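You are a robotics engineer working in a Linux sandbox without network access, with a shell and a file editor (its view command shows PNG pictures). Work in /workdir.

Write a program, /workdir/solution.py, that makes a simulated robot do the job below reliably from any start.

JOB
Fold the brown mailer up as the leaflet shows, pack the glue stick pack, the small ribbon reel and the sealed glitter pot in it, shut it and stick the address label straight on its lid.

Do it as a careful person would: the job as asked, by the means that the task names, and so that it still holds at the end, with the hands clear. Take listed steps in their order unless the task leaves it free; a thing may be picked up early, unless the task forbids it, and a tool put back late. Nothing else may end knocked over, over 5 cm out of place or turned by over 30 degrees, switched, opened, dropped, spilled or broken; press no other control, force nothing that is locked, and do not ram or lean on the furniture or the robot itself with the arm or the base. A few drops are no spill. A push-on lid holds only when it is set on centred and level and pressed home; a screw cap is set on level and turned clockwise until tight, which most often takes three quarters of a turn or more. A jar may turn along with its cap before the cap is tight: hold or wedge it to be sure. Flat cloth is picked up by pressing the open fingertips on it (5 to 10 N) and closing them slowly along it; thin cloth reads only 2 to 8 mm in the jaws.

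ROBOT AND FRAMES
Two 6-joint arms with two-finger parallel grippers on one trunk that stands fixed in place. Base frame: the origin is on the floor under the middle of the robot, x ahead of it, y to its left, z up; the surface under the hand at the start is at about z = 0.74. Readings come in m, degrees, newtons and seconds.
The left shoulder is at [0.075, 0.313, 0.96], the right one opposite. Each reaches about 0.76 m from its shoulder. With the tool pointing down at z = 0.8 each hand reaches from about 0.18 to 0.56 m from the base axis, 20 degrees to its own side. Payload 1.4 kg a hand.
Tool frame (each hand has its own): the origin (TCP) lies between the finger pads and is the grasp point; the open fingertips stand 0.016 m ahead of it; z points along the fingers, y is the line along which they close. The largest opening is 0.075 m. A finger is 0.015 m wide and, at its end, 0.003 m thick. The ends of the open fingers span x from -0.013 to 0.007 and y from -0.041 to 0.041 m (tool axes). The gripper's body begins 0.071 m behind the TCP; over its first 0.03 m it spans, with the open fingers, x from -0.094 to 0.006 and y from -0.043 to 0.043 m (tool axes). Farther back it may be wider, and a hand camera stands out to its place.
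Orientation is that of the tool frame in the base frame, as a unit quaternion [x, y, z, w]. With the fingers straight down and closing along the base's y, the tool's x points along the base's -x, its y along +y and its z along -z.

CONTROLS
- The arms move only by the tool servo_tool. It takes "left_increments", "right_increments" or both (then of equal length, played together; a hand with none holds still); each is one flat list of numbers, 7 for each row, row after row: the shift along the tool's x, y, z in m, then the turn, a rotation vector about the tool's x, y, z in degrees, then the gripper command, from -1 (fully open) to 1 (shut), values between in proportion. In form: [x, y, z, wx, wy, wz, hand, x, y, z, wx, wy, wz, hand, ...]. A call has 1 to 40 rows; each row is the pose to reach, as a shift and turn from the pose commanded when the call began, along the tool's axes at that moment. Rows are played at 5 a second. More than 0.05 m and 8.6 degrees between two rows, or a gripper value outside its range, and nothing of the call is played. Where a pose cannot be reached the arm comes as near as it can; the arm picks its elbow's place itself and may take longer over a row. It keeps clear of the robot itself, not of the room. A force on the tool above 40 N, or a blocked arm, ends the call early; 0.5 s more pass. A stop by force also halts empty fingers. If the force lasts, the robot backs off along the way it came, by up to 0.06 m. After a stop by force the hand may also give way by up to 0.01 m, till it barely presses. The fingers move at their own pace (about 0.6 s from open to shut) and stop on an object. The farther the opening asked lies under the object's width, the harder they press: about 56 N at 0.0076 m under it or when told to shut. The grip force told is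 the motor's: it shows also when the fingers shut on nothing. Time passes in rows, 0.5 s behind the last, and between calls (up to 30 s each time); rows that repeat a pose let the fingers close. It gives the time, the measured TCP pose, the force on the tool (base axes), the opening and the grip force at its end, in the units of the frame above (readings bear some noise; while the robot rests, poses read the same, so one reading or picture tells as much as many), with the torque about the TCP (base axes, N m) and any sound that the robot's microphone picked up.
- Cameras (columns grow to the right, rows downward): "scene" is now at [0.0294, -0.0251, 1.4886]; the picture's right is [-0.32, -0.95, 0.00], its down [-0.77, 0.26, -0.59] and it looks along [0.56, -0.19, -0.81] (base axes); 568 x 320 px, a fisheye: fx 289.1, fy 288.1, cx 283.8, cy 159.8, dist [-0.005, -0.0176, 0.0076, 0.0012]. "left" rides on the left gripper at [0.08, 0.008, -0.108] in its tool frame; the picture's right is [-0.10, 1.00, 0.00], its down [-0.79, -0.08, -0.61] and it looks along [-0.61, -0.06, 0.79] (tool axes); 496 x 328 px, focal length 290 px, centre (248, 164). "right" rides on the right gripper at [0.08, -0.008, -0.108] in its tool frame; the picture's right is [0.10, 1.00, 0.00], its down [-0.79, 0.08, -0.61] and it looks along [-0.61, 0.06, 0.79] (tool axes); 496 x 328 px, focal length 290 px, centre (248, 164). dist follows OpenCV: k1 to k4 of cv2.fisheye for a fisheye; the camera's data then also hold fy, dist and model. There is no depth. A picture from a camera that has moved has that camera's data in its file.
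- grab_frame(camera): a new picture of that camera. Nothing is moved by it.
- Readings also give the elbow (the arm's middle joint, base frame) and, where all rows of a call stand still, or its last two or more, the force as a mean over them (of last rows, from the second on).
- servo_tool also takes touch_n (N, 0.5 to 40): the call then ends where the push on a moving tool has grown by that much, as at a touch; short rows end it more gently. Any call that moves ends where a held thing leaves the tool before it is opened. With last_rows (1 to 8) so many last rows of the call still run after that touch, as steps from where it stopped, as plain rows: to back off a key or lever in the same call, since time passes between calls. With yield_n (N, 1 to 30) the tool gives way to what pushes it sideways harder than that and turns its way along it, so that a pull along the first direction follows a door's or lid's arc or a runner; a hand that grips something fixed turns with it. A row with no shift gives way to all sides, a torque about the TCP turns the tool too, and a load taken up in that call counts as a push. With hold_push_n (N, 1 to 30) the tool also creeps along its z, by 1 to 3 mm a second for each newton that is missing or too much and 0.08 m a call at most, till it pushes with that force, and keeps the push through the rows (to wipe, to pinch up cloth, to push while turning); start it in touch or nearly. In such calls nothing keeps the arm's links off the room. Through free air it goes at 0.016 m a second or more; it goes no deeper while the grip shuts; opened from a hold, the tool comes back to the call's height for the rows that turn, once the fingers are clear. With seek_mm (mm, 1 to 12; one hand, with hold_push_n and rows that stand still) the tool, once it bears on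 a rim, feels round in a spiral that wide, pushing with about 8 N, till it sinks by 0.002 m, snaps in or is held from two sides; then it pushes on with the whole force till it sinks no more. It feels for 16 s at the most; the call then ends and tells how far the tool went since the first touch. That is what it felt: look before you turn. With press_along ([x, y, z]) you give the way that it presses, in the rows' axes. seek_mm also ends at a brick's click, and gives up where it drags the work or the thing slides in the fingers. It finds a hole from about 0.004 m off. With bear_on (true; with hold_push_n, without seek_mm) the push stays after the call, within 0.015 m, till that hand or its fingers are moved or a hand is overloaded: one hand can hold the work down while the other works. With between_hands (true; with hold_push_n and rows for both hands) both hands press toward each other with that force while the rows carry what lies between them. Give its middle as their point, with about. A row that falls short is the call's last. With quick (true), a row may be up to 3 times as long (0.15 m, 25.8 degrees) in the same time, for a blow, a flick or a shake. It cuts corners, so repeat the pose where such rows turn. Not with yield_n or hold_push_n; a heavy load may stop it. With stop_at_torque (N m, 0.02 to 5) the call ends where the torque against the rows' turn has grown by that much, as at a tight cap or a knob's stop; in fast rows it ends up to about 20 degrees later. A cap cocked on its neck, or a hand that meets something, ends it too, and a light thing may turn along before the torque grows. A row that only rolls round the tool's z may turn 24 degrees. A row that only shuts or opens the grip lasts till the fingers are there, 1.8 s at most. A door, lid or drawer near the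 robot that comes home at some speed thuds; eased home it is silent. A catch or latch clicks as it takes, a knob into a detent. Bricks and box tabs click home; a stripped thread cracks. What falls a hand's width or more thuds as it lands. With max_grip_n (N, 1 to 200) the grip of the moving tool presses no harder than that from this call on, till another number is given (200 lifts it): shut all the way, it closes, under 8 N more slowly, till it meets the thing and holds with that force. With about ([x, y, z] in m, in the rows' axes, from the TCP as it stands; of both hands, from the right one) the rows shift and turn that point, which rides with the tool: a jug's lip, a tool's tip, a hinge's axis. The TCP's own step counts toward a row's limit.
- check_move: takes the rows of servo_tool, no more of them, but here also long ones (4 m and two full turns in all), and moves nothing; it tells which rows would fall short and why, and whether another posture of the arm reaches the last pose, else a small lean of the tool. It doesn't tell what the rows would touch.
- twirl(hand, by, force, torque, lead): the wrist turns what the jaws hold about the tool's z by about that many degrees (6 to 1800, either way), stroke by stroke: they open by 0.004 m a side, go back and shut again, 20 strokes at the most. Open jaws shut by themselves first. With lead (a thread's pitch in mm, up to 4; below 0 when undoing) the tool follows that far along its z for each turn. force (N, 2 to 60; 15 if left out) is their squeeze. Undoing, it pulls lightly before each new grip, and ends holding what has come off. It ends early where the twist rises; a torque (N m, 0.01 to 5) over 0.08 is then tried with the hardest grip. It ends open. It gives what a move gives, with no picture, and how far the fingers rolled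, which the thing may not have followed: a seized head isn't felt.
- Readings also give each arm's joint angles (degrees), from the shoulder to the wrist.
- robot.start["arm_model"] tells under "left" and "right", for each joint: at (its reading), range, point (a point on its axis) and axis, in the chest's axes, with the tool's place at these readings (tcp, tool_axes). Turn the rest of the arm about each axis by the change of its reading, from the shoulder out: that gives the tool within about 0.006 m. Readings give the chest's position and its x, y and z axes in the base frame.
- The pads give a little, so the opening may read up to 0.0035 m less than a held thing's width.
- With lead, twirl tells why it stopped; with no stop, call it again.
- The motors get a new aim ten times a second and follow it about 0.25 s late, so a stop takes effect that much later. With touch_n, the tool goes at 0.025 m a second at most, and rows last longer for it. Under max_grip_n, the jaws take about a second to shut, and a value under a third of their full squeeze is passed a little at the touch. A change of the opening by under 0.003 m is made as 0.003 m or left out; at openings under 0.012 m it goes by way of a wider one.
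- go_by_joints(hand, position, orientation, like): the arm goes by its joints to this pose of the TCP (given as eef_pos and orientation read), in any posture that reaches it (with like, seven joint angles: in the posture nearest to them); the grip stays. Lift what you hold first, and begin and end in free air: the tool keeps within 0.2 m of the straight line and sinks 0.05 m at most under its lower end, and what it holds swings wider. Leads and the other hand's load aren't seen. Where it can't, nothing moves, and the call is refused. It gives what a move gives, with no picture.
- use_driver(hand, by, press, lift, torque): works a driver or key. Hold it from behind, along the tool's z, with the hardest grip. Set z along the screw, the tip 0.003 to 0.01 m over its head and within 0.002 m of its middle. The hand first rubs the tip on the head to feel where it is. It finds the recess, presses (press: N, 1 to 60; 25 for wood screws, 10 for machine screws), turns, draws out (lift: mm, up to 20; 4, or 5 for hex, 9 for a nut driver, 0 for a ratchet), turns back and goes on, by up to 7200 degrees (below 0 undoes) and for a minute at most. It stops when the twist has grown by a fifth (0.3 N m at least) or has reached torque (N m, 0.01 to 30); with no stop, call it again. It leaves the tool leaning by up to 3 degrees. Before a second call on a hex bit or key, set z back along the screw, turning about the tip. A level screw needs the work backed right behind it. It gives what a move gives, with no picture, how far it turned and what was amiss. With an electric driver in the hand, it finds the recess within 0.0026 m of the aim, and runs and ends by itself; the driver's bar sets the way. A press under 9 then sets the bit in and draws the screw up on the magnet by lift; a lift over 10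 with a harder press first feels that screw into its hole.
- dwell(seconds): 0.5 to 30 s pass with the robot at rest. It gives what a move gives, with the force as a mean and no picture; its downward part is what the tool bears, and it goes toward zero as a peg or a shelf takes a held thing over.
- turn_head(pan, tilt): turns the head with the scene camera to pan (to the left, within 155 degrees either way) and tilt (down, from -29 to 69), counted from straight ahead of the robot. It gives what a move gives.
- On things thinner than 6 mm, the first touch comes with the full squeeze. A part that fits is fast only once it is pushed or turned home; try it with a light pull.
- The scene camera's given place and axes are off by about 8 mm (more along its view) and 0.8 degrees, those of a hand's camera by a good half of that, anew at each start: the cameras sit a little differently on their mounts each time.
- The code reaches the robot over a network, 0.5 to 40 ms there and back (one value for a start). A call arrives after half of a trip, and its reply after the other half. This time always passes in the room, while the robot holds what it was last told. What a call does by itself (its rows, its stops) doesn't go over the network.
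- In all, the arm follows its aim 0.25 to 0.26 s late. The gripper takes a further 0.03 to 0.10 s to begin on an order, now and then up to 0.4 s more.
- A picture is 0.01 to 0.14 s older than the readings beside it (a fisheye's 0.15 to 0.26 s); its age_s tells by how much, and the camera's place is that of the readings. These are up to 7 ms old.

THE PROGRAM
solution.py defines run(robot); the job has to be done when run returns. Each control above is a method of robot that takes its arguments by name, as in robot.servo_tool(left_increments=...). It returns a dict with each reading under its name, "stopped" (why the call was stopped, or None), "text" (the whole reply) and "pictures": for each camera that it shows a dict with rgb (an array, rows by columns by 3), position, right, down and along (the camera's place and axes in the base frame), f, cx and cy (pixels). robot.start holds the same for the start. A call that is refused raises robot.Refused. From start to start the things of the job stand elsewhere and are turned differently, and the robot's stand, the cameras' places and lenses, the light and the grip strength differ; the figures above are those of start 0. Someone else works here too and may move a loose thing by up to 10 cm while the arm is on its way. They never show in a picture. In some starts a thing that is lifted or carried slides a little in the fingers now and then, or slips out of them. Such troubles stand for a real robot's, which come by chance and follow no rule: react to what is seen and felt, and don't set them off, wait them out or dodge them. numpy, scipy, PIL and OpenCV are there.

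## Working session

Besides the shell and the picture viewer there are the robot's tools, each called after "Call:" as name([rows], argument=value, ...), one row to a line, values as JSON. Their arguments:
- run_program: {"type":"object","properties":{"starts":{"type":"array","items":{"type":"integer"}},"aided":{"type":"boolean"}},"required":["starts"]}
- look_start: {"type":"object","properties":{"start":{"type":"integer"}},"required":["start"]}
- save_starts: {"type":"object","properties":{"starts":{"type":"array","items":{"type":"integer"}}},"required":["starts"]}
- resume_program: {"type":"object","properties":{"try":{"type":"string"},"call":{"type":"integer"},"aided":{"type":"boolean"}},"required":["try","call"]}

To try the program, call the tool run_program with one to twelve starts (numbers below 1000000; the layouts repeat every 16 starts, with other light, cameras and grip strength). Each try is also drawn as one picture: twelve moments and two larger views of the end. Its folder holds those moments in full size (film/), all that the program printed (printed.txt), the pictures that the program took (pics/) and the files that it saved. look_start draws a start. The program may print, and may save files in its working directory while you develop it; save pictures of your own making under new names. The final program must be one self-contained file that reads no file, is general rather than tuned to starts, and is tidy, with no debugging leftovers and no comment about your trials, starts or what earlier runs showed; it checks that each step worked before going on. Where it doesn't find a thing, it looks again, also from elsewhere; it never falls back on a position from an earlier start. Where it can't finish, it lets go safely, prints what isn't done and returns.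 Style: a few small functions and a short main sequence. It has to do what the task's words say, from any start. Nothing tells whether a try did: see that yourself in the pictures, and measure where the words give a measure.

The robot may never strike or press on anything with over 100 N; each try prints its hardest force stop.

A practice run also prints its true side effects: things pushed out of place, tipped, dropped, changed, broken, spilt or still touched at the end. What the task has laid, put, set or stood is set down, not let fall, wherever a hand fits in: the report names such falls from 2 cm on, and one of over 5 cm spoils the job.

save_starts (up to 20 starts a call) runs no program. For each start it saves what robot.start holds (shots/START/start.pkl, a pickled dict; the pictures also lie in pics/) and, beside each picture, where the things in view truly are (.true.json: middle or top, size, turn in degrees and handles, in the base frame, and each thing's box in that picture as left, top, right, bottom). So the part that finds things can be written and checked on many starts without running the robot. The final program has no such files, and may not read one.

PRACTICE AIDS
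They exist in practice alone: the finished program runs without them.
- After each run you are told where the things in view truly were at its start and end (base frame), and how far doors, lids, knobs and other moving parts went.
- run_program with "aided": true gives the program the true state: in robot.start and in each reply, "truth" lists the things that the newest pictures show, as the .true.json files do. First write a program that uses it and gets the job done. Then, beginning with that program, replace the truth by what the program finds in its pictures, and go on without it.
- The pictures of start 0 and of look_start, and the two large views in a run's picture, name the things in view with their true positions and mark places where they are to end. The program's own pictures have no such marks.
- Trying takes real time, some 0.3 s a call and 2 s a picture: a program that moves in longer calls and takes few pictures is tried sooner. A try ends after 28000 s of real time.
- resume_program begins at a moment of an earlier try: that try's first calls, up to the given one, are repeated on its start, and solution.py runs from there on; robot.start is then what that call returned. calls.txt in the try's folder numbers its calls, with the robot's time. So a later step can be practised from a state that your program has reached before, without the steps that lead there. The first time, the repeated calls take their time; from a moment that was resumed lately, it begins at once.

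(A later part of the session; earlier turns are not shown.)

```bash
cd /workdir && wc -l src/* && cat src/60_shift.py && cat src/70_fold.py
```

```text
   88 src/10_geometry.py
   85 src/20_arm.py
   97 src/30_mailer.py
  243 src/40_vision.py
  110 src/45_things.py
  328 src/50_rig.py
  154 src/60_shift.py
  223 src/70_fold.py
  113 src/75_sides.py
  125 src/80_lid.py
   88 src/85_pack.py
  113 src/88_label.py
  182 src/89_job.py
   14 src/90_main.py
 1963 total


# ---------------------------------------------------------------- sliding the blank about

class Room:
    """Where the table is free, from a picture of it with the flat blank."""
    CELL, CORNER = 0.004, np.array([0.1, -0.6])

    def __init__(self, state, view):
        cells = np.stack(np.meshgrid(np.arange(190), np.arange(300), indexing='ij'), -1) * self.CELL + self.CORNER
        table, camera, mailer = np.dstack([cells, np.full(cells.shape[:2], TABLE)]), true_camera(state, view)[0], Place(state[POSE])
        pixels = project(view.picture, camera, table)
        light = np.log(np.nan_to_num(sample(view.light, pixels)) + 10)
        tint = np.nan_to_num(sample(view.brown / (view.light + 10), pixels))
        hidden = cv2.dilate(np.uint8(panel_at((table - mailer.origin) @ mailer.axes) >= 0), np.ones((7, 7))) > 0
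        hidden |= behind_arms(state, view, camera[0], table.reshape(-1, 3)).reshape(hidden.shape)
        middle = ~hidden & (np.linalg.norm(cells - [0.45, -0.05], axis=2) < 0.25)
        plain = (np.abs(tint - np.median(tint[middle])) < 0.1) & (np.abs(light - np.median(light[middle])) < 0.5)
        plain &= np.hypot(*np.gradient(cv2.GaussianBlur(light, (0, 0), 0.7))) < 0.05
        on_table = (plain & ~hidden)[:, 75:225].sum(1) > 0.4 * (~hidden)[:, 75:225].sum(1)
        first = min(60, np.convolve(on_table, np.ones(6), 'valid').argmax())
        taken = ~plain & ~hidden
        taken[:first + 4] = False
        taken = cv2.morphologyEx(np.uint8(taken), cv2.MORPH_OPEN, np.ones((2, 2)))
        self.edge = self.CORNER[0] + first * self.CELL
        self.distance = (cv2.distanceTransform(1 - taken, cv2.DIST_L2, 5) - cv2.distanceTransform(taken, cv2.DIST_L2, 5)) * self.CELL

    def clearance(self, points):
        cell = np.int32(np.clip((points[..., :2] - self.CORNER) / self.CELL + 0.5, 0, np.array(self.distance.shape) - 1))
        return self.distance[cell[..., 0], cell[..., 1]]

    def gap(self, balls):
        """How far these balls stay from what stands about: the label's feeder on the right, low things on the left."""
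        above = balls[:, 2] - TABLE - np.where(balls[:, 1] < 0, 0.078, 0.04)
        return (np.hypot(np.maximum(0, self.clearance(balls)), np.maximum(0, above)) - balls[:, 3]).min()

    def lack(self, poses, points, margin=0.02):
        """By how much these points (u, v) of the mailer come too near other things, at each of these poses."""
        return np.maximum(0, margin - self.clearance(followed(poses[..., None, :], np.c_[points, np.zeros(len(points))])))

    def place_for(self, card, hands, wish, span):
        """The pose like the one wished, within a span of x, with the card's points clear of other things, and the hands' if possible."""
        nearest = max(span[0], self.edge + 0.07)
        poses = np.array([(x, y, wish[2]) for x in np.arange(nearest, max(span[1], nearest + 0.001), 0.005) for y in np.arange(-0.16, 0.08, 0.005)])
        lack = self.lack(poses, np.vstack([card, hands]))
        return poses[np.argmin(np.linalg.norm(poses - wish, axis=1) + 20 * lack.mean(1) + 5 * lack.max(1) + 30 * self.lack(poses, card, 0.011).max(1))]

    def way_round(self, start, goal):
        """Poses from the start to the goal, on the bow that keeps the flat side walls clear of other things."""
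        straight = np.linspace(start, [*goal[:2], start[2] + wrap(goal[2] - start[2])], 9)
        bulges = np.array([(x, y, 0) for x in (0, -0.02, 0.02) for y in np.arange(-0.06, 0.061, 0.02)])
        bows = straight + sind(180 * np.linspace(0, 1, 9) ** 2)[:, None] * bulges[:, None]
        lack = self.lack(bows, SIDE_RIMS, 0.028)
        return bows[np.argmin(lack.max(2).sum(1) + 0.2 * np.linalg.norm(bulges, axis=1))]


OUTER = np.flatnonzero(np.all([panel_at(RIM_POINT + 0.02 * RIM_OUT @ spin(a * Z)) < 0 for a in (-50, 0, 50)], axis=0))
SIDE_RIMS = RIM_POINT[np.abs(RIM_POINT[:, 0]) > 0.15, :2]
CENTRE = np.r_[np.argwhere(PANEL_MAP >= 0).mean(0)[::-1] / 1000 - 0.3, 0]
DRAG_RADIUS = 0.115  # the mean distance of the blank's friction from its centre


def followed(poses, changes):
    """Poses, or points, after changes that are given in the poses' own axes."""
    shift = (changes[..., 0] + 1j * changes[..., 1]) * np.exp(1j * np.radians(poses[..., 2]))
    return poses + np.stack(np.broadcast_arrays(shift.real, shift.imag, changes[..., 2]), -1)


def strokes():
    """Pushes on the rim of the flat blank: the changes of its pose and the fingertip's path, in its axes at the outset."""
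    changes, paths = [], []
    for k in OUTER[::3]:
        for push in -RIM_OUT[k] @ np.array([spin(a * Z) for a in (-10, 0, 10)]):
            lever = np.cross(RIM_POINT[k] - CENTRE, push)[2] + 1e-6
            pole = CENTRE + np.cross(Z, push) * DRAG_RADIUS ** 2 / lever
            reach = np.linalg.norm(RIM_POINT[k] - pole) * np.sign(lever)
            for length in (length for length in (0.025, 0.05, 0.08, 0.12, 0.17, 0.23) if length < 0.09 + abs(lever)):
                changes.append(followed(pole + np.outer(np.linspace(0, np.degrees(length / reach), 7), Z), -pole))
                point = RIM_POINT[k] * [1, 1, 0]
                paths.append(np.vstack([point + 0.014 * RIM_OUT[k], followed(changes[-1], point + 0.004 * RIM_OUT[k])]))
    return np.array(changes), np.array(paths)


def misses(poses, goal):
    """How far poses are from the goal, with a degree of yaw counted as 1.5 mm."""
    return np.hypot(np.linalg.norm((followed(poses, CENTRE) - followed(goal, CENTRE))[..., :2], axis=-1), 0.0015 * wrap(poses[..., 2] - goal[2]))


def lean_for(hand, tips):
    """How far a tool has to lean to reach these points of the table."""
    return np.interp(np.linalg.norm(tips[..., :2] - shoulder(hand)[:2], axis=-1), (0.43, 0.6, 0.62), (0, 40, 90))


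def stroke_costs(room, pose, changes, paths):
    """What speaks against each stroke: other things in the way, the table's edge, and a leaning finger that would dig in."""
    rims, tips = followed(followed(pose, changes[:, ::2, None]), RIM_POINT[OUTER[::3]] * [1, 1, 0]), followed(pose, paths)[..., :2]
    clear = np.minimum(room.clearance(rims), rims[..., 0] - STAND[0]).min(2)
    pushes, awkward = unit(np.gradient(tips, axis=1)), []
    for hand in SIDE:
        lean = lean_for(hand, tips).max(1)
        awkward.append((lean > 40) | (sind(lean) * (pushes * unit(tips - shoulder(hand)[:2])).sum(2).max(1) > 0.3))
    barred = np.all(awkward, axis=0) | (room.clearance(tips).min(1) < 0.035) | (tips[..., 0].min(1) < max(room.edge + 0.02, 0.25))
    return barred + 10 * np.maximum(0, np.minimum(0.01, clear[:, 0]) - clear.min(1))


def stroke_ways(rig, pose, path):
    """A hand and its ways along this path round the blank; None if neither can follow it."""
    tips = followed(pose, path) * [1, 1, 0] + TABLE * Z
    for hand in sorted(SIDE, key=lambda hand: lean_for(hand, tips).max()):
        for roll in 90, -90:
            ways = [touching(tip, from_shoulder(hand, tip, min(40, lean_for(hand, tips).max()), 0, roll), force=1.8 * push - 1.5 * Z, step=0.006)
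                    for tip, push in zip(tips, unit(np.gradient(tips, axis=0)))]
            if (all(way.R[:, 2] @ (way.force * [1, 1, 0]) < 0.6 and rig.room.gap(hand_balls(*way[:3])[2:]) > 0.008 for way in ways)
                    and rig.reaches(hand, [raised(ways[0], 0.03), ways[0], ways[4], ways[-1], raised(ways[-1], 0.03)])):
                return hand, ways


def best_stroke(rig, goal, changes, paths):
    """Search for a few strokes that bring the blank near the goal. Tells the first one's hand and ways, and the pose after it."""
    pose, spent, first, queue, visited, plans = rig.known.pose, 0., None, [], [], []
    while len(plans) < 60 and not (plans and misses(pose, goal) < 0.012):
        visited.append(pose)
        ends, costs = followed(pose, changes[:, -1]), spent + 0.005 + stroke_costs(rig.room, pose, changes, paths)
        queue += [(rank, k, costs[k], ends[k], pose, first) for k, rank in enumerate(costs + misses(ends, goal)) if rank < 1]
        queue.sort(key=lambda entry: -entry[0])
        stroke = None
        while queue and not stroke:
            rank, k, spent, pose, start, first = queue.pop()
            stroke = misses(np.array(visited), pose).min() > 0.014 and stroke_ways(rig, start, paths[k])
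        if not stroke:
            break
        first = first or (*stroke, pose)
        plans.append((rank + misses(pose, goal), first))
    if not plans:
        raise Trouble('the blank is out of reach')
    return min(plans, key=lambda plan: plan[0])[1]


def turn_flat_blank(rig, goal):
    """Push the blank by its rim till it lies near the goal."""
    pushes = strokes()
    for count in range(12):
        if misses(rig.known.pose, goal) < 0.018 + 0.002 * count:
            return
        hand, ways, end = best_stroke(rig, goal, *pushes)
        come_down(rig, {hand: ways[0]})
        rig.move({hand: [raised(ways[0], -0.003)._replace(step=0.004)]})
        floor = (rig.pose(hand)[0] - ways[0].tip) * Z
        rig.known.reset(POSE, end, (0.01, 0.01, 5))
        rig.move({hand: [way._replace(tip=way.tip + floor) for way in ways]})
        let_go(rig, {hand: ways[-1]}, 0.06)
        park(rig, hand)
        locate(rig)
    raise Trouble('the blank could not be turned')


# ---------------------------------------------------------------- bending creases

class Hinge:
    """A point of a crease, with the directions of its panel when flat and when folded square."""

    def __init__(self, rig, crease, at=0., angles=None):
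        panel, known = PANELS[crease], rig.known
        R, t, _ = fold(known.pose, [(angles or {}).get(name, known.angle(name)) for name in CREASES])
        R, t = R[NAMES.index(panel.parent)], t[NAMES.index(panel.parent)]
        self.point = R @ (panel.crease + at * np.abs(np.cross(panel.way, Z))) + t
        self.flat, self.square = R @ panel.way, R @ Z
        self.crease, self.length = crease, np.ptp(panel.outline @ np.cross(panel.way, Z))

    def along(self, angle):
        return cosd(angle) * self.flat + sind(angle) * self.square

    def push(self, angle, radius, R, effort=1., gap=0., opening=0.):
        """The way in which a fingertip holds the panel at this angle from its outer side; of open fingers, the rear one."""
        normal = self.along(angle + 90)
        force = effort * CREASE_STIFFNESS * self.length * (0.45 * angle + 5.5) / radius * normal
        way = touching(self.point + radius * self.along(angle) - (HALF_CARD + gap) * normal, R, normal, force)
        return way._replace(tip=way.tip - (opening / 2 + 0.003 * (opening > 0)) * self.outer(R), opening=opening)

    def outer(self, R):
        return R[:, 1] * np.sign(R[:, 1] @ self.flat)


CREASE_STIFFNESS = 0.0367  # N m per degree of spring-back and metre of crease
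LEANING = 76               # the back wall rests at this angle till the side walls are rolled
KEPT = 0.6                 # the part of a bend that stays after it has been held


def bear(rig, hand, way, direction):
    """Push on along a direction till the soft arm has truly come to this way."""
    extra = 0.
    for _ in range(3):
        lack = (way.tip + FLEX * way.force - rig.pose(hand)[0]) @ direction
        if abs(lack) < 0.0015:
            break
        extra = np.clip(extra + 1.2 * lack, -0.025, 0.025)
        rig.move({hand: [way._replace(tip=way.tip + extra * direction)]})


def edge_way(hinge, angle, height=0., radius=0.156, force=0 * Z, step=0.012):
    """The way that puts the outer finger's pad at the front edge of the blank, as that turns about the back crease."""
    R = frame(-Z - np.tan(np.radians(6)) * hinge.flat, np.cross(Z, hinge.flat))
    return Way(hinge.point + radius * hinge.along(angle) + (height - HALF_CARD) * Z - 0.015 * hinge.outer(R), R, 0.03, force, step)


def lift_edge(rig, hinge, newtons, top=60):
    """Press a pad against the edge and lead it up by friction; hold it there and let it spring back. Tells whether it came along."""
    way = lambda *args, **options: edge_way(hinge, *args, **options)
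    rig.arrive({'left': [way(0, 0.09, 0.168, step=0.04), way(0, 0.012, 0.168, step=0.04)]})
    rig.move({'left': [way(0, -0.005, 0.168, step=0.004)]})
    floor = (rig.pose('left')[0] - way(0).tip)[2]
    held = lambda angle, lift, part=1: way(angle, floor, force=part * (lift * hinge.along(angle + 90) - newtons * hinge.along(angle)))
    ways = [way(0, floor, 0.168), way(0, floor - 0.001, 0.152, step=0.004), held(0, -1)]
    rig.move({'left': ways + [held(angle, 0.27 * newtons * min(1, angle / 20)) for angle in range(10, top + 1, 10)]})
    lifted = np.linalg.norm(rig.pose('left')[0] - way(0, floor, 0).tip) > 0.142
    if lifted:
        rig.wait(6)
    ways, off = [held(top * part, 2, easing) for part, easing in ((0.87, 0.7), (0.73, 0.4), (KEPT, 0))], way(KEPT * top, 0, 0.171)
    rig.arrive({'left': (ways if lifted else []) + [off, raised(off, 0.03)]})
    return lifted


def start_back_wall(rig):
    """Hold the back wall down and lift the blank's front edge, which leaves the base standing off the table."""
    mailer, hinge = rig.mailer(), Hinge(rig, 'back', 0.03)
    hinge.flat = -hinge.flat
    hold = touching(mailer.at(0.03, 0.085, 0.003), mailer.tool(0, 30, 0))
    come_down(rig, {'right': hold})
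    for newtons in 8, 8, 9, 7.5:
        try:
            press(rig, 'right', hold, 18)
            if rig.known.angle('back') > 18 or lift_edge(rig, hinge, newtons):
                break
        except Trouble:
            retreat(rig, 'left')
    let_go(rig, {'right': hold})
    rig.known.expect('back', 27, 8)


def bend(rig, hand, hinge, way, start, top, seconds=10):
    """Lead a panel along these ways to the top angle, hold it there, and let it spring back."""
    rig.move({hand: [way(angle, effort=min(1, (angle - start + 5) / 25)) for angle in np.linspace(start, top, 12)]})
    bear(rig, hand, way(top), hinge.along(top + 90))
    rig.wait(seconds)
    ways = [way(top - (1 - KEPT) * top * part, effort=1 - part) for part in np.linspace(0.2, 1, 5)]
    ways.append(way(KEPT * top, effort=0, gap=0.015))
    rig.arrive({hand: [*ways, backed(ways[-1], 0.07)]})
    rig.known.expect(hinge.crease, KEPT * top, 6)


def bend_back_wall(rig, top=147):
    """Hold the base and push the back wall over from behind."""
    hold = touching(rig.mailer().at(0, -0.035, 0.003), rig.mailer().tool(0, -52, 0))
    come_down(rig, {'left': hold}, 0.12)
    press(rig, 'left', hold, 13)
    mailer, hinge, now = locate(rig), Hinge(rig, 'back'), rig.known.angle('back')

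    def way(angle, effort=1., gap=0.):
        radius = np.interp(angle, (45, 70, 90, 110, 135), (0.18, 0.115, 0.09, 0.07, 0.056))
        R = mailer.tool(0, np.interp(angle, (38, 58, 112), (40, 62, 10)), 0)
        push = hinge.push(angle, radius, R, effort * np.interp(angle, (138, 148), (1, 1.7)), gap)
        return push._replace(force=push.force - np.interp(angle, (130, 145), (0.35, 0.1)) * np.linalg.norm(push.force) * hinge.along(angle))

    first = way(now, effort=0, gap=0.023)
    rig.arrive({'right': [backed(first, 0.12), backed(first, 0.04), first]})
    bend(rig, 'right', hinge, way, now, top)
    rig.arrive({'left': [hold._replace(step=0.02), backed(hold, 0.06)]})
    rig.known.expect('lid', 0, 4)
    for hand in SIDE:
        rig.known.expect(f'{hand} back ear', -25, 4)


def start_front_wall(rig):
    """Put a finger under the front wall while the base stands off the table, press the base down and lift the wall a little."""
    mailer, hinge = rig.mailer(), Hinge(rig, 'front', 0.03)
    hold = touching(mailer.at(0.03, 0.01, 0.003), mailer.tool(0, 25, 0))
    under, lifting = (hinge.push(angle, 0.036, mailer.tool(0, -46, 0), effort) for angle, effort in ((32, 0), (40, 0.9)))
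    rig.arrive({'left': [backed(under, 0.12), backed(under, 0.06), under], 'right': [raised(hold, h) for h in (0.09, 0.05, 0.03)]})
    press(rig, 'right', hold, 18)
    rig.move({'left': [lifting]})
    bear(rig, 'left', lifting, hinge.along(130))
    rig.wait(1)
    rig.arrive({'left': [under, backed(under, 0.07)]})
    let_go(rig, {'right': hold})
    rig.known.expect('front', 23, 6)


def carry(rig, goal):
    """Take the mailer by its standing flap and slide it to the goal."""
    back, places = rig.known.angle('back'), [Place(pose) for pose in rig.room.way_round(rig.known.pose, goal)]
    ways = [Way(place.at(0, 0.0515 + 0.177 * cosd(back), 0.177), place.tool(38, 0, 0), step=0.015) for place in places]
    first, last = ways[0]._replace(opening=OPEN), ways[-1]._replace(opening=0.04)
    rig.arrive({'right': [backed(first, 0.05), first]})
    if rig.grip('right', 0) < 0.001:
        raise Trouble('the flap was missed')
    rig.move({'right': [way._replace(tip=way.tip + 0.004 * Z) for way in ways] + ways[-1:]})
    rig.grip('right', last.opening)
    rig.arrive({'right': [backed(last, 0.05)]})
    rig.known.reset(POSE, goal, (0.006, 0.006, 4))


def nudge(rig, hand, hinge, radius, R, end):
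    """Push a wall to an angle at which the friction of its crease will keep it."""
    start = rig.known.angle(hinge.crease)
    sense = np.sign(end - start)

    def way(angle, gap=0., moment=0.):
        normal = sense * hinge.along(angle + 90)
        return touching(hinge.point + radius * hinge.along(angle) - (HALF_CARD + gap) * normal, R, normal, moment / radius * normal)

    first, last = way(start, 0.024), way(end, 0, 0.12)
    rig.arrive({hand: [backed(first, 0.06), first]})
    rig.move({hand: [way(start), last]})
    rig.arrive({hand: [first, backed(first, 0.06)]})
    rig.known.expect(hinge.crease, end, 3)


def lean_lid(rig):
    hold = hold_base(rig, 'left', 12)
    nudge(rig, 'right', Hinge(rig, 'back', 0.05), 0.13, rig.mailer().tool(42, -30, 0), LEANING)
    let_go(rig, {'left': hold})


def bend_front_wall(rig, top=146):
    """Hold the base and push the front wall over with the pad of an open hand."""
    mailer, hinge, now = rig.mailer(), Hinge(rig, 'front', 0.065), rig.known.angle('front')
    hold = touching(mailer.at(0.082, 0.022, 0.003), mailer.tool(32, -3, 179))

    def way(angle, **options):
        push = hinge.push(angle, 0.042, mailer.tool(-32, -28, 180), opening=np.interp(angle, (40, 110), (0.05, 0.02)), **options)
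        return push._replace(tip=push.tip + 0.011 * (hinge.along(angle) - hinge.along(max(angle, 62))))

    first = way(now, effort=0)
    first = first._replace(tip=first.tip + 0.012 * hinge.flat)
    entry = [hold._replace(tip=hold.tip + mailer.axes @ shift) for shift in ((0.04, -0.02, 0.11), (0.008, -0.012, 0.045), (0, 0, 0.012))]
    rig.arrive({'right': entry, 'left': [raised(first, h) for h in (0.1, 0.05, 0.02)]})
    press(rig, 'right', hold, 20)
    rig.move({'left': [first._replace(step=0.004)]})
    bend(rig, 'left', hinge, way, now, top)
    rig.arrive({'right': [hold._replace(step=0.02), *entry[1::-1]]})
    for hand in SIDE:
        rig.known.expect(f'{hand} front ear', -17, 4)


def hold_base(rig, hand, newtons=18):
    """Press the middle of the base down, from the hand's own side."""
    mailer = rig.mailer(hand)
    hold = touching(mailer.at(0.02, 0.005, 0.003), mailer.tool(35, -20, -10))
    come_down(rig, {hand: hold})
    return press(rig, hand, hold, newtons)


def bend_ear(rig, hand, wall, top=148):
    """Push an ear round its crease, low down so that its wall isn't bent back."""
    mailer, ear = rig.mailer(hand), f'{hand} {wall} ear'
    hinge, now = Hinge(rig, ear, 0.061 if wall == 'back' else -0.061), rig.known.angle(ear)
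    tools = ((36, 7, 285), (25, -23, 256), (33, -36, 228)) if wall == 'back' else ((4, -26, 215), (8, -19, 212), (29, 0, 208))

    def way(angle, effort=1., gap=0.):
        push = hinge.push(angle, 0.036, mailer.tool(*between(angle, (-25, 65, 140), tools)), 0.65 * effort, gap)
        return push._replace(force=push.force - effort * (angle > 90) * Z)

    first = way(now, effort=0, gap=0.016)
    rig.arrive({hand: [backed(first, 0.1), backed(first, 0.04), first]})
    bend(rig, hand, hinge, way, now, top)


def square_walls(rig):
    """Push the back and front walls upright against their ears, with the base held."""
    mailer = rig.mailer()
    beside = Way(mailer.at(0.17, 0.02, 0.16), mailer.tool(40, 0, 0))
    rig.arrive({'right': [beside]})
    nudge(rig, 'right', Hinge(rig, 'back', 0.108), 0.112, beside.R, 97)
    rig.arrive({'right': [beside]})
    nudge(rig, 'right', Hinge(rig, 'front', 0.068), 0.044, mailer.tool(30, -14, 0), 96)
    for wall in 'front', 'back':
        rig.known.expect(wall, 89, 2)
```

```bash
cd /workdir && cat src/88_label.py src/89_job.py src/90_main.py
```

```text
# ---------------------------------------------------------------- the label

FEEDER_TOP, LID_TOP = 0.075, 0.0555
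LABEL_U = 0.02    # the leaflet shows the label this far to the right of the lid's middle
BITE = 0.014      # how far the label's free end goes between the jaws
DIP = 40          # the slope at which the label is brought onto the lid


def pincer(place, dip, swing):
    """A tool that closes from above and below, points along v, is swung to the left and then dipped."""
    return spin(-dip * place.u) @ spin(swing * Z) @ frame(place.v, -place.u)


def label_way(mailer, height, swing, shift=(0, 0)):
    """The way that holds the label's near end at this height over the lid, with its far end over or on its place."""
    free = 0.075 - BITE
    v = 0.038 - np.sqrt(free ** 2 - min(height, free * sind(DIP)) ** 2)
    return Way(mailer.at(LABEL_U + 0.004 + shift[0], v + shift[1], LID_TOP + height), pincer(mailer, DIP, swing), step=0.005)


def letting_go(mailer, way):
    """The ways in which the jaws open and are drawn off the label's near end."""
    loose = way._replace(tip=way.tip + 0.007 * spin(-DIP * mailer.u) @ Z, opening=0.014)
    out = loose._replace(tip=loose.tip + 0.022 * mailer.u - 0.014 * mailer.v + 0.003 * Z)
    return [loose, out, out._replace(tip=out.tip + 0.04 * mailer.u + 0.005 * Z, step=0.012)]


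def label_grasp(rig, seen):
    """The ways to look at the label, to come to its free end and to take it, and the tool's swing, with which the lid is in reach too."""
    label, choices = Place([*seen.centre[:2], seen.yaw]), []
    for swing in 24, 31, 38, 45, 52, 60:
        low = label_way(rig.mailer(), 0.005, swing)
        laying = [low, *letting_go(rig.mailer(), low)]
        for dip in 25, 35, 45:
            way = Way(label.at(0.004, BITE - 0.0375, seen.centre[2] - TABLE - 0.001), pincer(label, dip, swing), 0.03, step=0.012)
            before = way._replace(tip=way.tip - 0.028 * label.v + 0.003 * Z)
            ways = [raised(backed(way, 0.05), 0.035), before, way]
            choices.append((rig.ease('right', [*ways, raised(way, 0.05), *laying]) - dip / 5 - abs(swing - 31) / 5, ways, swing))
    return max(choices, key=lambda choice: choice[0])[1:]


def peel_label(rig):
    """Take the label off its feeder."""
    park(rig, 'right', wide=True)
    seen = search(rig, LABEL, [0.45, -0.35, TABLE + FEEDER_TOP], 0.3)
    viewpoint = label_grasp(rig, seen)[0][0]
    rig.arrive({'right': [raised(viewpoint, 0.03), viewpoint]})
    seen = rig.spot_label('right', seen.centre, seen.yaw)
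    if not seen:
        raise Trouble('the label is no longer there')
    (_, before, way), swing = label_grasp(rig, seen)
    rig.arrive({'right': [before, way]})
    if rig.grip('right', 0) > 0.002:
        rig.grip('right', way.opening)
        rig.arrive({'right': [before]})
        raise Trouble('the jaws caught the feeder')
    rig.load['right'] = Load(way, swing)
    rig.arrive({'right': [Way(way.tip + height * Z, way.R, step=step) for height, step in ((0.02, 0.008), (0.05, 0.008), (0.085, 0.02))]})


def overlook_lid(rig):
    """Bring the left camera over the lid."""
    rig.arrive({'left': [Way(rig.mailer().at(-0.03, -0.01, 0.185), rig.mailer().tool(-25, -15, 150))]})
    rig.glance('left')
    return rig.mailer()


def label_on_lid(rig):
    return rig.spot_label('left', overlook_lid(rig).at(LABEL_U, 0, LID_TOP), rig.known.pose[2])


def line_up_label(rig):
    """Hold the label over the lid and correct its place by the other hand's camera. Tells the swing and the shift."""
    mailer, swing, shift = overlook_lid(rig), rig.load['right'].angle, np.zeros(2)
    rig.move({'right': [label_way(mailer, 0.09, swing, (0.06, 0))._replace(step=0.03)]})
    for _ in range(4):
        rig.arrive({'right': [label_way(mailer, 0.055, swing, shift)._replace(step=0.02)]})
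        due = rig.pose('right')[0] + (0.0375 - BITE) * (cosd(DIP) * mailer.v - sind(DIP) * Z) - 0.004 * mailer.u
        seen = rig.spot_label('left', due, rig.known.pose[2], -DIP - 3)
        if not seen and rig.width('right') < 0.00012:
            rig.load.clear()
            raise Trouble('the label is not in the hand')
        if not seen:
            break
        missed, turn = (due - seen.centre) @ mailer.axes[:, :2] - shift, rig.known.pose[2] - seen.yaw
        swing, shift = swing + turn, shift + missed + [(0.0375 - BITE) * sind(turn), 0]
        if abs(turn) < 1.5 and np.abs(missed).max() < 0.003:
            break
    return swing, shift


def lay_label(rig, swing, shift):
    """Lay the label down from its far end, hold that with the other hand, and draw the fingers out."""
    mailer = rig.mailer()
    ways = [label_way(mailer, height, swing, shift) for height in (0.04, 0.03, 0.02, 0.012, 0.007)]
    rig.move({'right': ways})
    hold = touching(mailer.at(LABEL_U, 0.02, LID_TOP), mailer.tool(-30, 0, 270))
    come_down(rig, {'left': hold})
    press(rig, 'left', hold, 6)
    rig.load.clear()
    rig.arrive({'right': letting_go(mailer, ways[-1])})
    let_go(rig, {'left': hold}, 0.02)
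    park(rig, 'right')


def rub_label(rig):
    """Press the label on all over."""
    mailer = rig.mailer()
    for v, u in (0.026, 0.012), (0.026, -0.012), (0, -0.012), (0, 0.012), (-0.026, 0.012), (-0.026, -0.012):
        dab = touching(mailer.at(LABEL_U + u, v, LID_TOP), mailer.tool(-20, -10, 270))
        rig.move({'left': [raised(dab, 0.012), dab._replace(step=0.004), dab._replace(force=-7 * Z), dab._replace(force=-7 * Z), raised(dab, 0.012)]})


# ---------------------------------------------------------------- the job

def first_place(room):
    """Where the blank is to lie across the table, with room for a hand at its front edge."""
    return room.place_for(RIM_POINT[OUTER, :2], [(u, -0.14) for u in (-0.06, -0.01, 0.04)], np.array([0.38, 0.03, 180]), (0.35, 0.45))


def second_place(room):
    """Where the mailer is to face the robot, with room for its side walls, its open lid and the hands."""
    beside = [(u, v) for v, right in ((-0.06, 0.26), (-0.03, 0.26), (0, 0.25), (0.05, 0.23), (0.1, 0.23)) for u in np.linspace(-0.21, right, 16)]
    behind = [(u, 0.19) for u in np.arange(-0.08, 0.1, 0.02)]
    return room.place_for(SIDE_RIMS, beside + behind, np.array([0.4, -0.04, -90]), (0.39, 0.42))


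def get_ready(rig):
    """Find the blank and the free room on the table, and learn the errors of both arms."""
    park(rig, *SIDE, wide=True)
    rig.known.state[POSE] = 0.42, -0.05, 0
    view = find_mailer(rig, range(0, 360, 5))
    rig.room = Room(rig.known.state, view)
    for hand in SIDE:
        calibrate(rig, hand)


def start_walls(rig):
    """Turn the blank so that it lies between the hands, and give its back and front creases a first bend."""
    if rig.known.angle('back') < 12:
        turn_flat_blank(rig, first_place(rig.room))
    start_back_wall(rig)
    start_front_wall(rig)


def fold_back_wall(rig):
    if rig.known.angle('back') < 80:
        bend_back_wall(rig)


def face_mailer(rig, tolerance=0.04):
    """Turn the mailer's front to the robot, in a place with room on both sides; bring it back there if it has been moved."""
    goal = second_place(rig.room)
    for part in 1, 1.6:
        if misses(rig.known.pose, goal) > part * tolerance:
            carry(rig, goal)
            survey(rig, ('back',))


def fold_front_wall(rig):
    face_mailer(rig)
    if rig.known.angle('back') > LEANING + 6:
        lean_lid(rig)
    if rig.known.angle('front') < 78:
        bend_front_wall(rig)


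def fold_ears(rig, hand):
    face_mailer(rig)
    hold = hold_base(rig, OTHER[hand], 20)
    for wall in 'back', 'front':
        if rig.known.angle(f'{hand} {wall} ear') < 70:
            bend_ear(rig, hand, wall)
    let_go(rig, {OTHER[hand]: hold})


def start_wall(rig, hand):
    face_mailer(rig, 0.05)
    start_side(rig, hand)


def roll_wall(rig, hand):
    """Raise a side wall, roll its inner wall over the ears and press the tab home, unless it has clicked and stands."""
    angle = lambda panel: rig.known.angle(f'{hand} {panel}')
    if angle('outer') < 80 or not rig.clicks:
        hold, rig.clicks = hold_base(rig, OTHER[hand], 17), 0
        if angle('outer') < 80 and angle('top') + max(0, angle('inner')) < 30:
            raise_side(rig, hand)
            crease_top(rig, hand)
        if angle('outer') < 80 and hand == 'right':
            square_walls(rig)
        roll_side(rig, hand)
        click_tab(rig, hand, seat_tab(rig, hand))
        let_go(rig, {OTHER[hand]: hold})
    for panel in 'outer', 'top', 'inner':
        rig.known.expect(f'{hand} {panel}', 90 if rig.clicks else 55, 1)
    if not rig.clicks:
        raise Trouble('the tab did not click')


def fold_wing(rig, hand):
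    face_mailer(rig, 0.055)
    hold = hold_middle(rig, OTHER[hand])
    bend_wing(rig, hand)
    rig.arrive({OTHER[hand]: [hold._replace(force=0 * Z, step=0.02), backed(hold, 0.07), backed(hold, 0.16)]})


def fold_flap(rig):
    hold = hold_wall(rig, 'left', 14)
    bend_flap(rig, 'right')
    let_go(rig, {'left': hold}, 0.03)


def pack(rig, thing):
    if 'left' not in rig.load or rig.width('left') < 0.01:
        slipped = rig.load.pop('left', None)
        park(rig, 'left', wide=True)
        seen, mailer = search(rig, thing, [0.45, 0.2, TABLE + 0.022], 0.38), rig.mailer()
        if slipped and np.all(np.abs((seen.centre - mailer.origin) @ mailer.axes[:, :2]) < [0.08, 0.05]):
            return
        pick(rig, thing, seen)
    lay_in(rig, thing)


def shut(rig):
    if rig.known.angle('lid') > 0:
        survey(rig, ('lid', 'flap'))
    hold = hold_wall(rig, 'left', 18)
    tuck_flap(rig)
    let_go(rig, {'left': hold}, 0.03)
    park(rig, 'left')
    press_lid(rig)


def stick_label(rig):
    if 'right' not in rig.load and not label_on_lid(rig):
        peel_label(rig)
    if 'right' in rig.load:
        lay_label(rig, *line_up_label(rig))
    rub_label(rig)
    if not label_on_lid(rig):
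        raise Trouble('the label is not on the lid')


# Each step names the creases that are measured after it, with the least angles that they have to show.
TRIES = 4
Step = namedtuple('Step', 'name action arguments goals')
JOB = [
    Step('finding the blank', get_ready, (), {}),
    Step('starting the walls', start_walls, (), {'back': 20, 'front': 10}),
    Step('folding the back wall', fold_back_wall, (), {'back': 80}),
    Step('turning the mailer', face_mailer, (0.014,), {'back': 70}),
    Step('folding the front wall', fold_front_wall, (), {'back': 60, 'front': 78}),
    *(Step(f'folding the {hand} ears', fold_ears, (hand,), {'back': 60, 'front': 70, f'{hand} back ear': 70, f'{hand} front ear': 70})
      for hand in ('left', 'right')),
    *(step for hand in ('right', 'left') for step in (
        Step(f'starting the {hand} wall', start_wall, (hand,), {f'{hand} outer': 14}),
        Step(f'rolling the {hand} wall', roll_wall, (hand,), {f'{hand} outer': 80, f'{hand} inner': 70}))),
    *(Step(f'folding the {hand} wing', fold_wing, (hand,), {'lid': -60, f'{hand} wing': 80}) for hand in ('right', 'left')),
    Step('folding the tuck flap', fold_flap, (), {'lid': -60, 'flap': 35}),
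    *(Step(f'packing the {thing.name}', pack, (thing,), {'lid': -80, 'flap': 20}) for thing in (PACK, REEL, POT)),
    Step('shutting the lid', shut, (), {'lid': 85}),
    Step('sticking the label on', stick_label, (), {'lid': 85})]


def carry_out(rig, step):
    """Do a step and look whether it worked; if not, back off and do it again."""
    trouble = None
    for _ in range(TRIES):
        try:
            if trouble:
                retreat(rig, *SIDE)
                survey(rig, step.goals)
            step.action(rig, *step.arguments)
            survey(rig, step.goals)
            for crease, least in step.goals.items():
                if rig.known.angle(crease) < least:
                    raise Trouble(f'the {crease} did not stay bent')
            return
        except (Trouble, ValueError, rig.robot.Refused) as error:
            trouble = error
    raise Trouble(trouble)


def leave(rig):
    """Put back what is still held, and take both hands out of the way."""
    retreat(rig, *SIDE)
    for hand, (taken, _) in rig.load.items():
        park(rig, hand)
        rig.arrive({hand: [raised(taken, 0.07)._replace(opening=0.), raised(taken, 0.003)._replace(opening=0., step=0.01)]})
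        rig.grip(hand, taken.opening, max_grip_n=200)
        rig.arrive({hand: [backed(taken, 0.07)]})
    park(rig, *SIDE, wide=True)


def run(robot):
    rig, undone = Rig(robot), list(JOB)
    try:
        while undone:
            carry_out(rig, undone[0])
            undone.pop(0)
    except Trouble as trouble:
        print(f'Gave up because {trouble}. Not done:', ', '.join(step.name for step in undone))
    try:
        leave(rig)
    except Trouble as trouble:
        print(f'The hands may not be clear: {trouble}')
```

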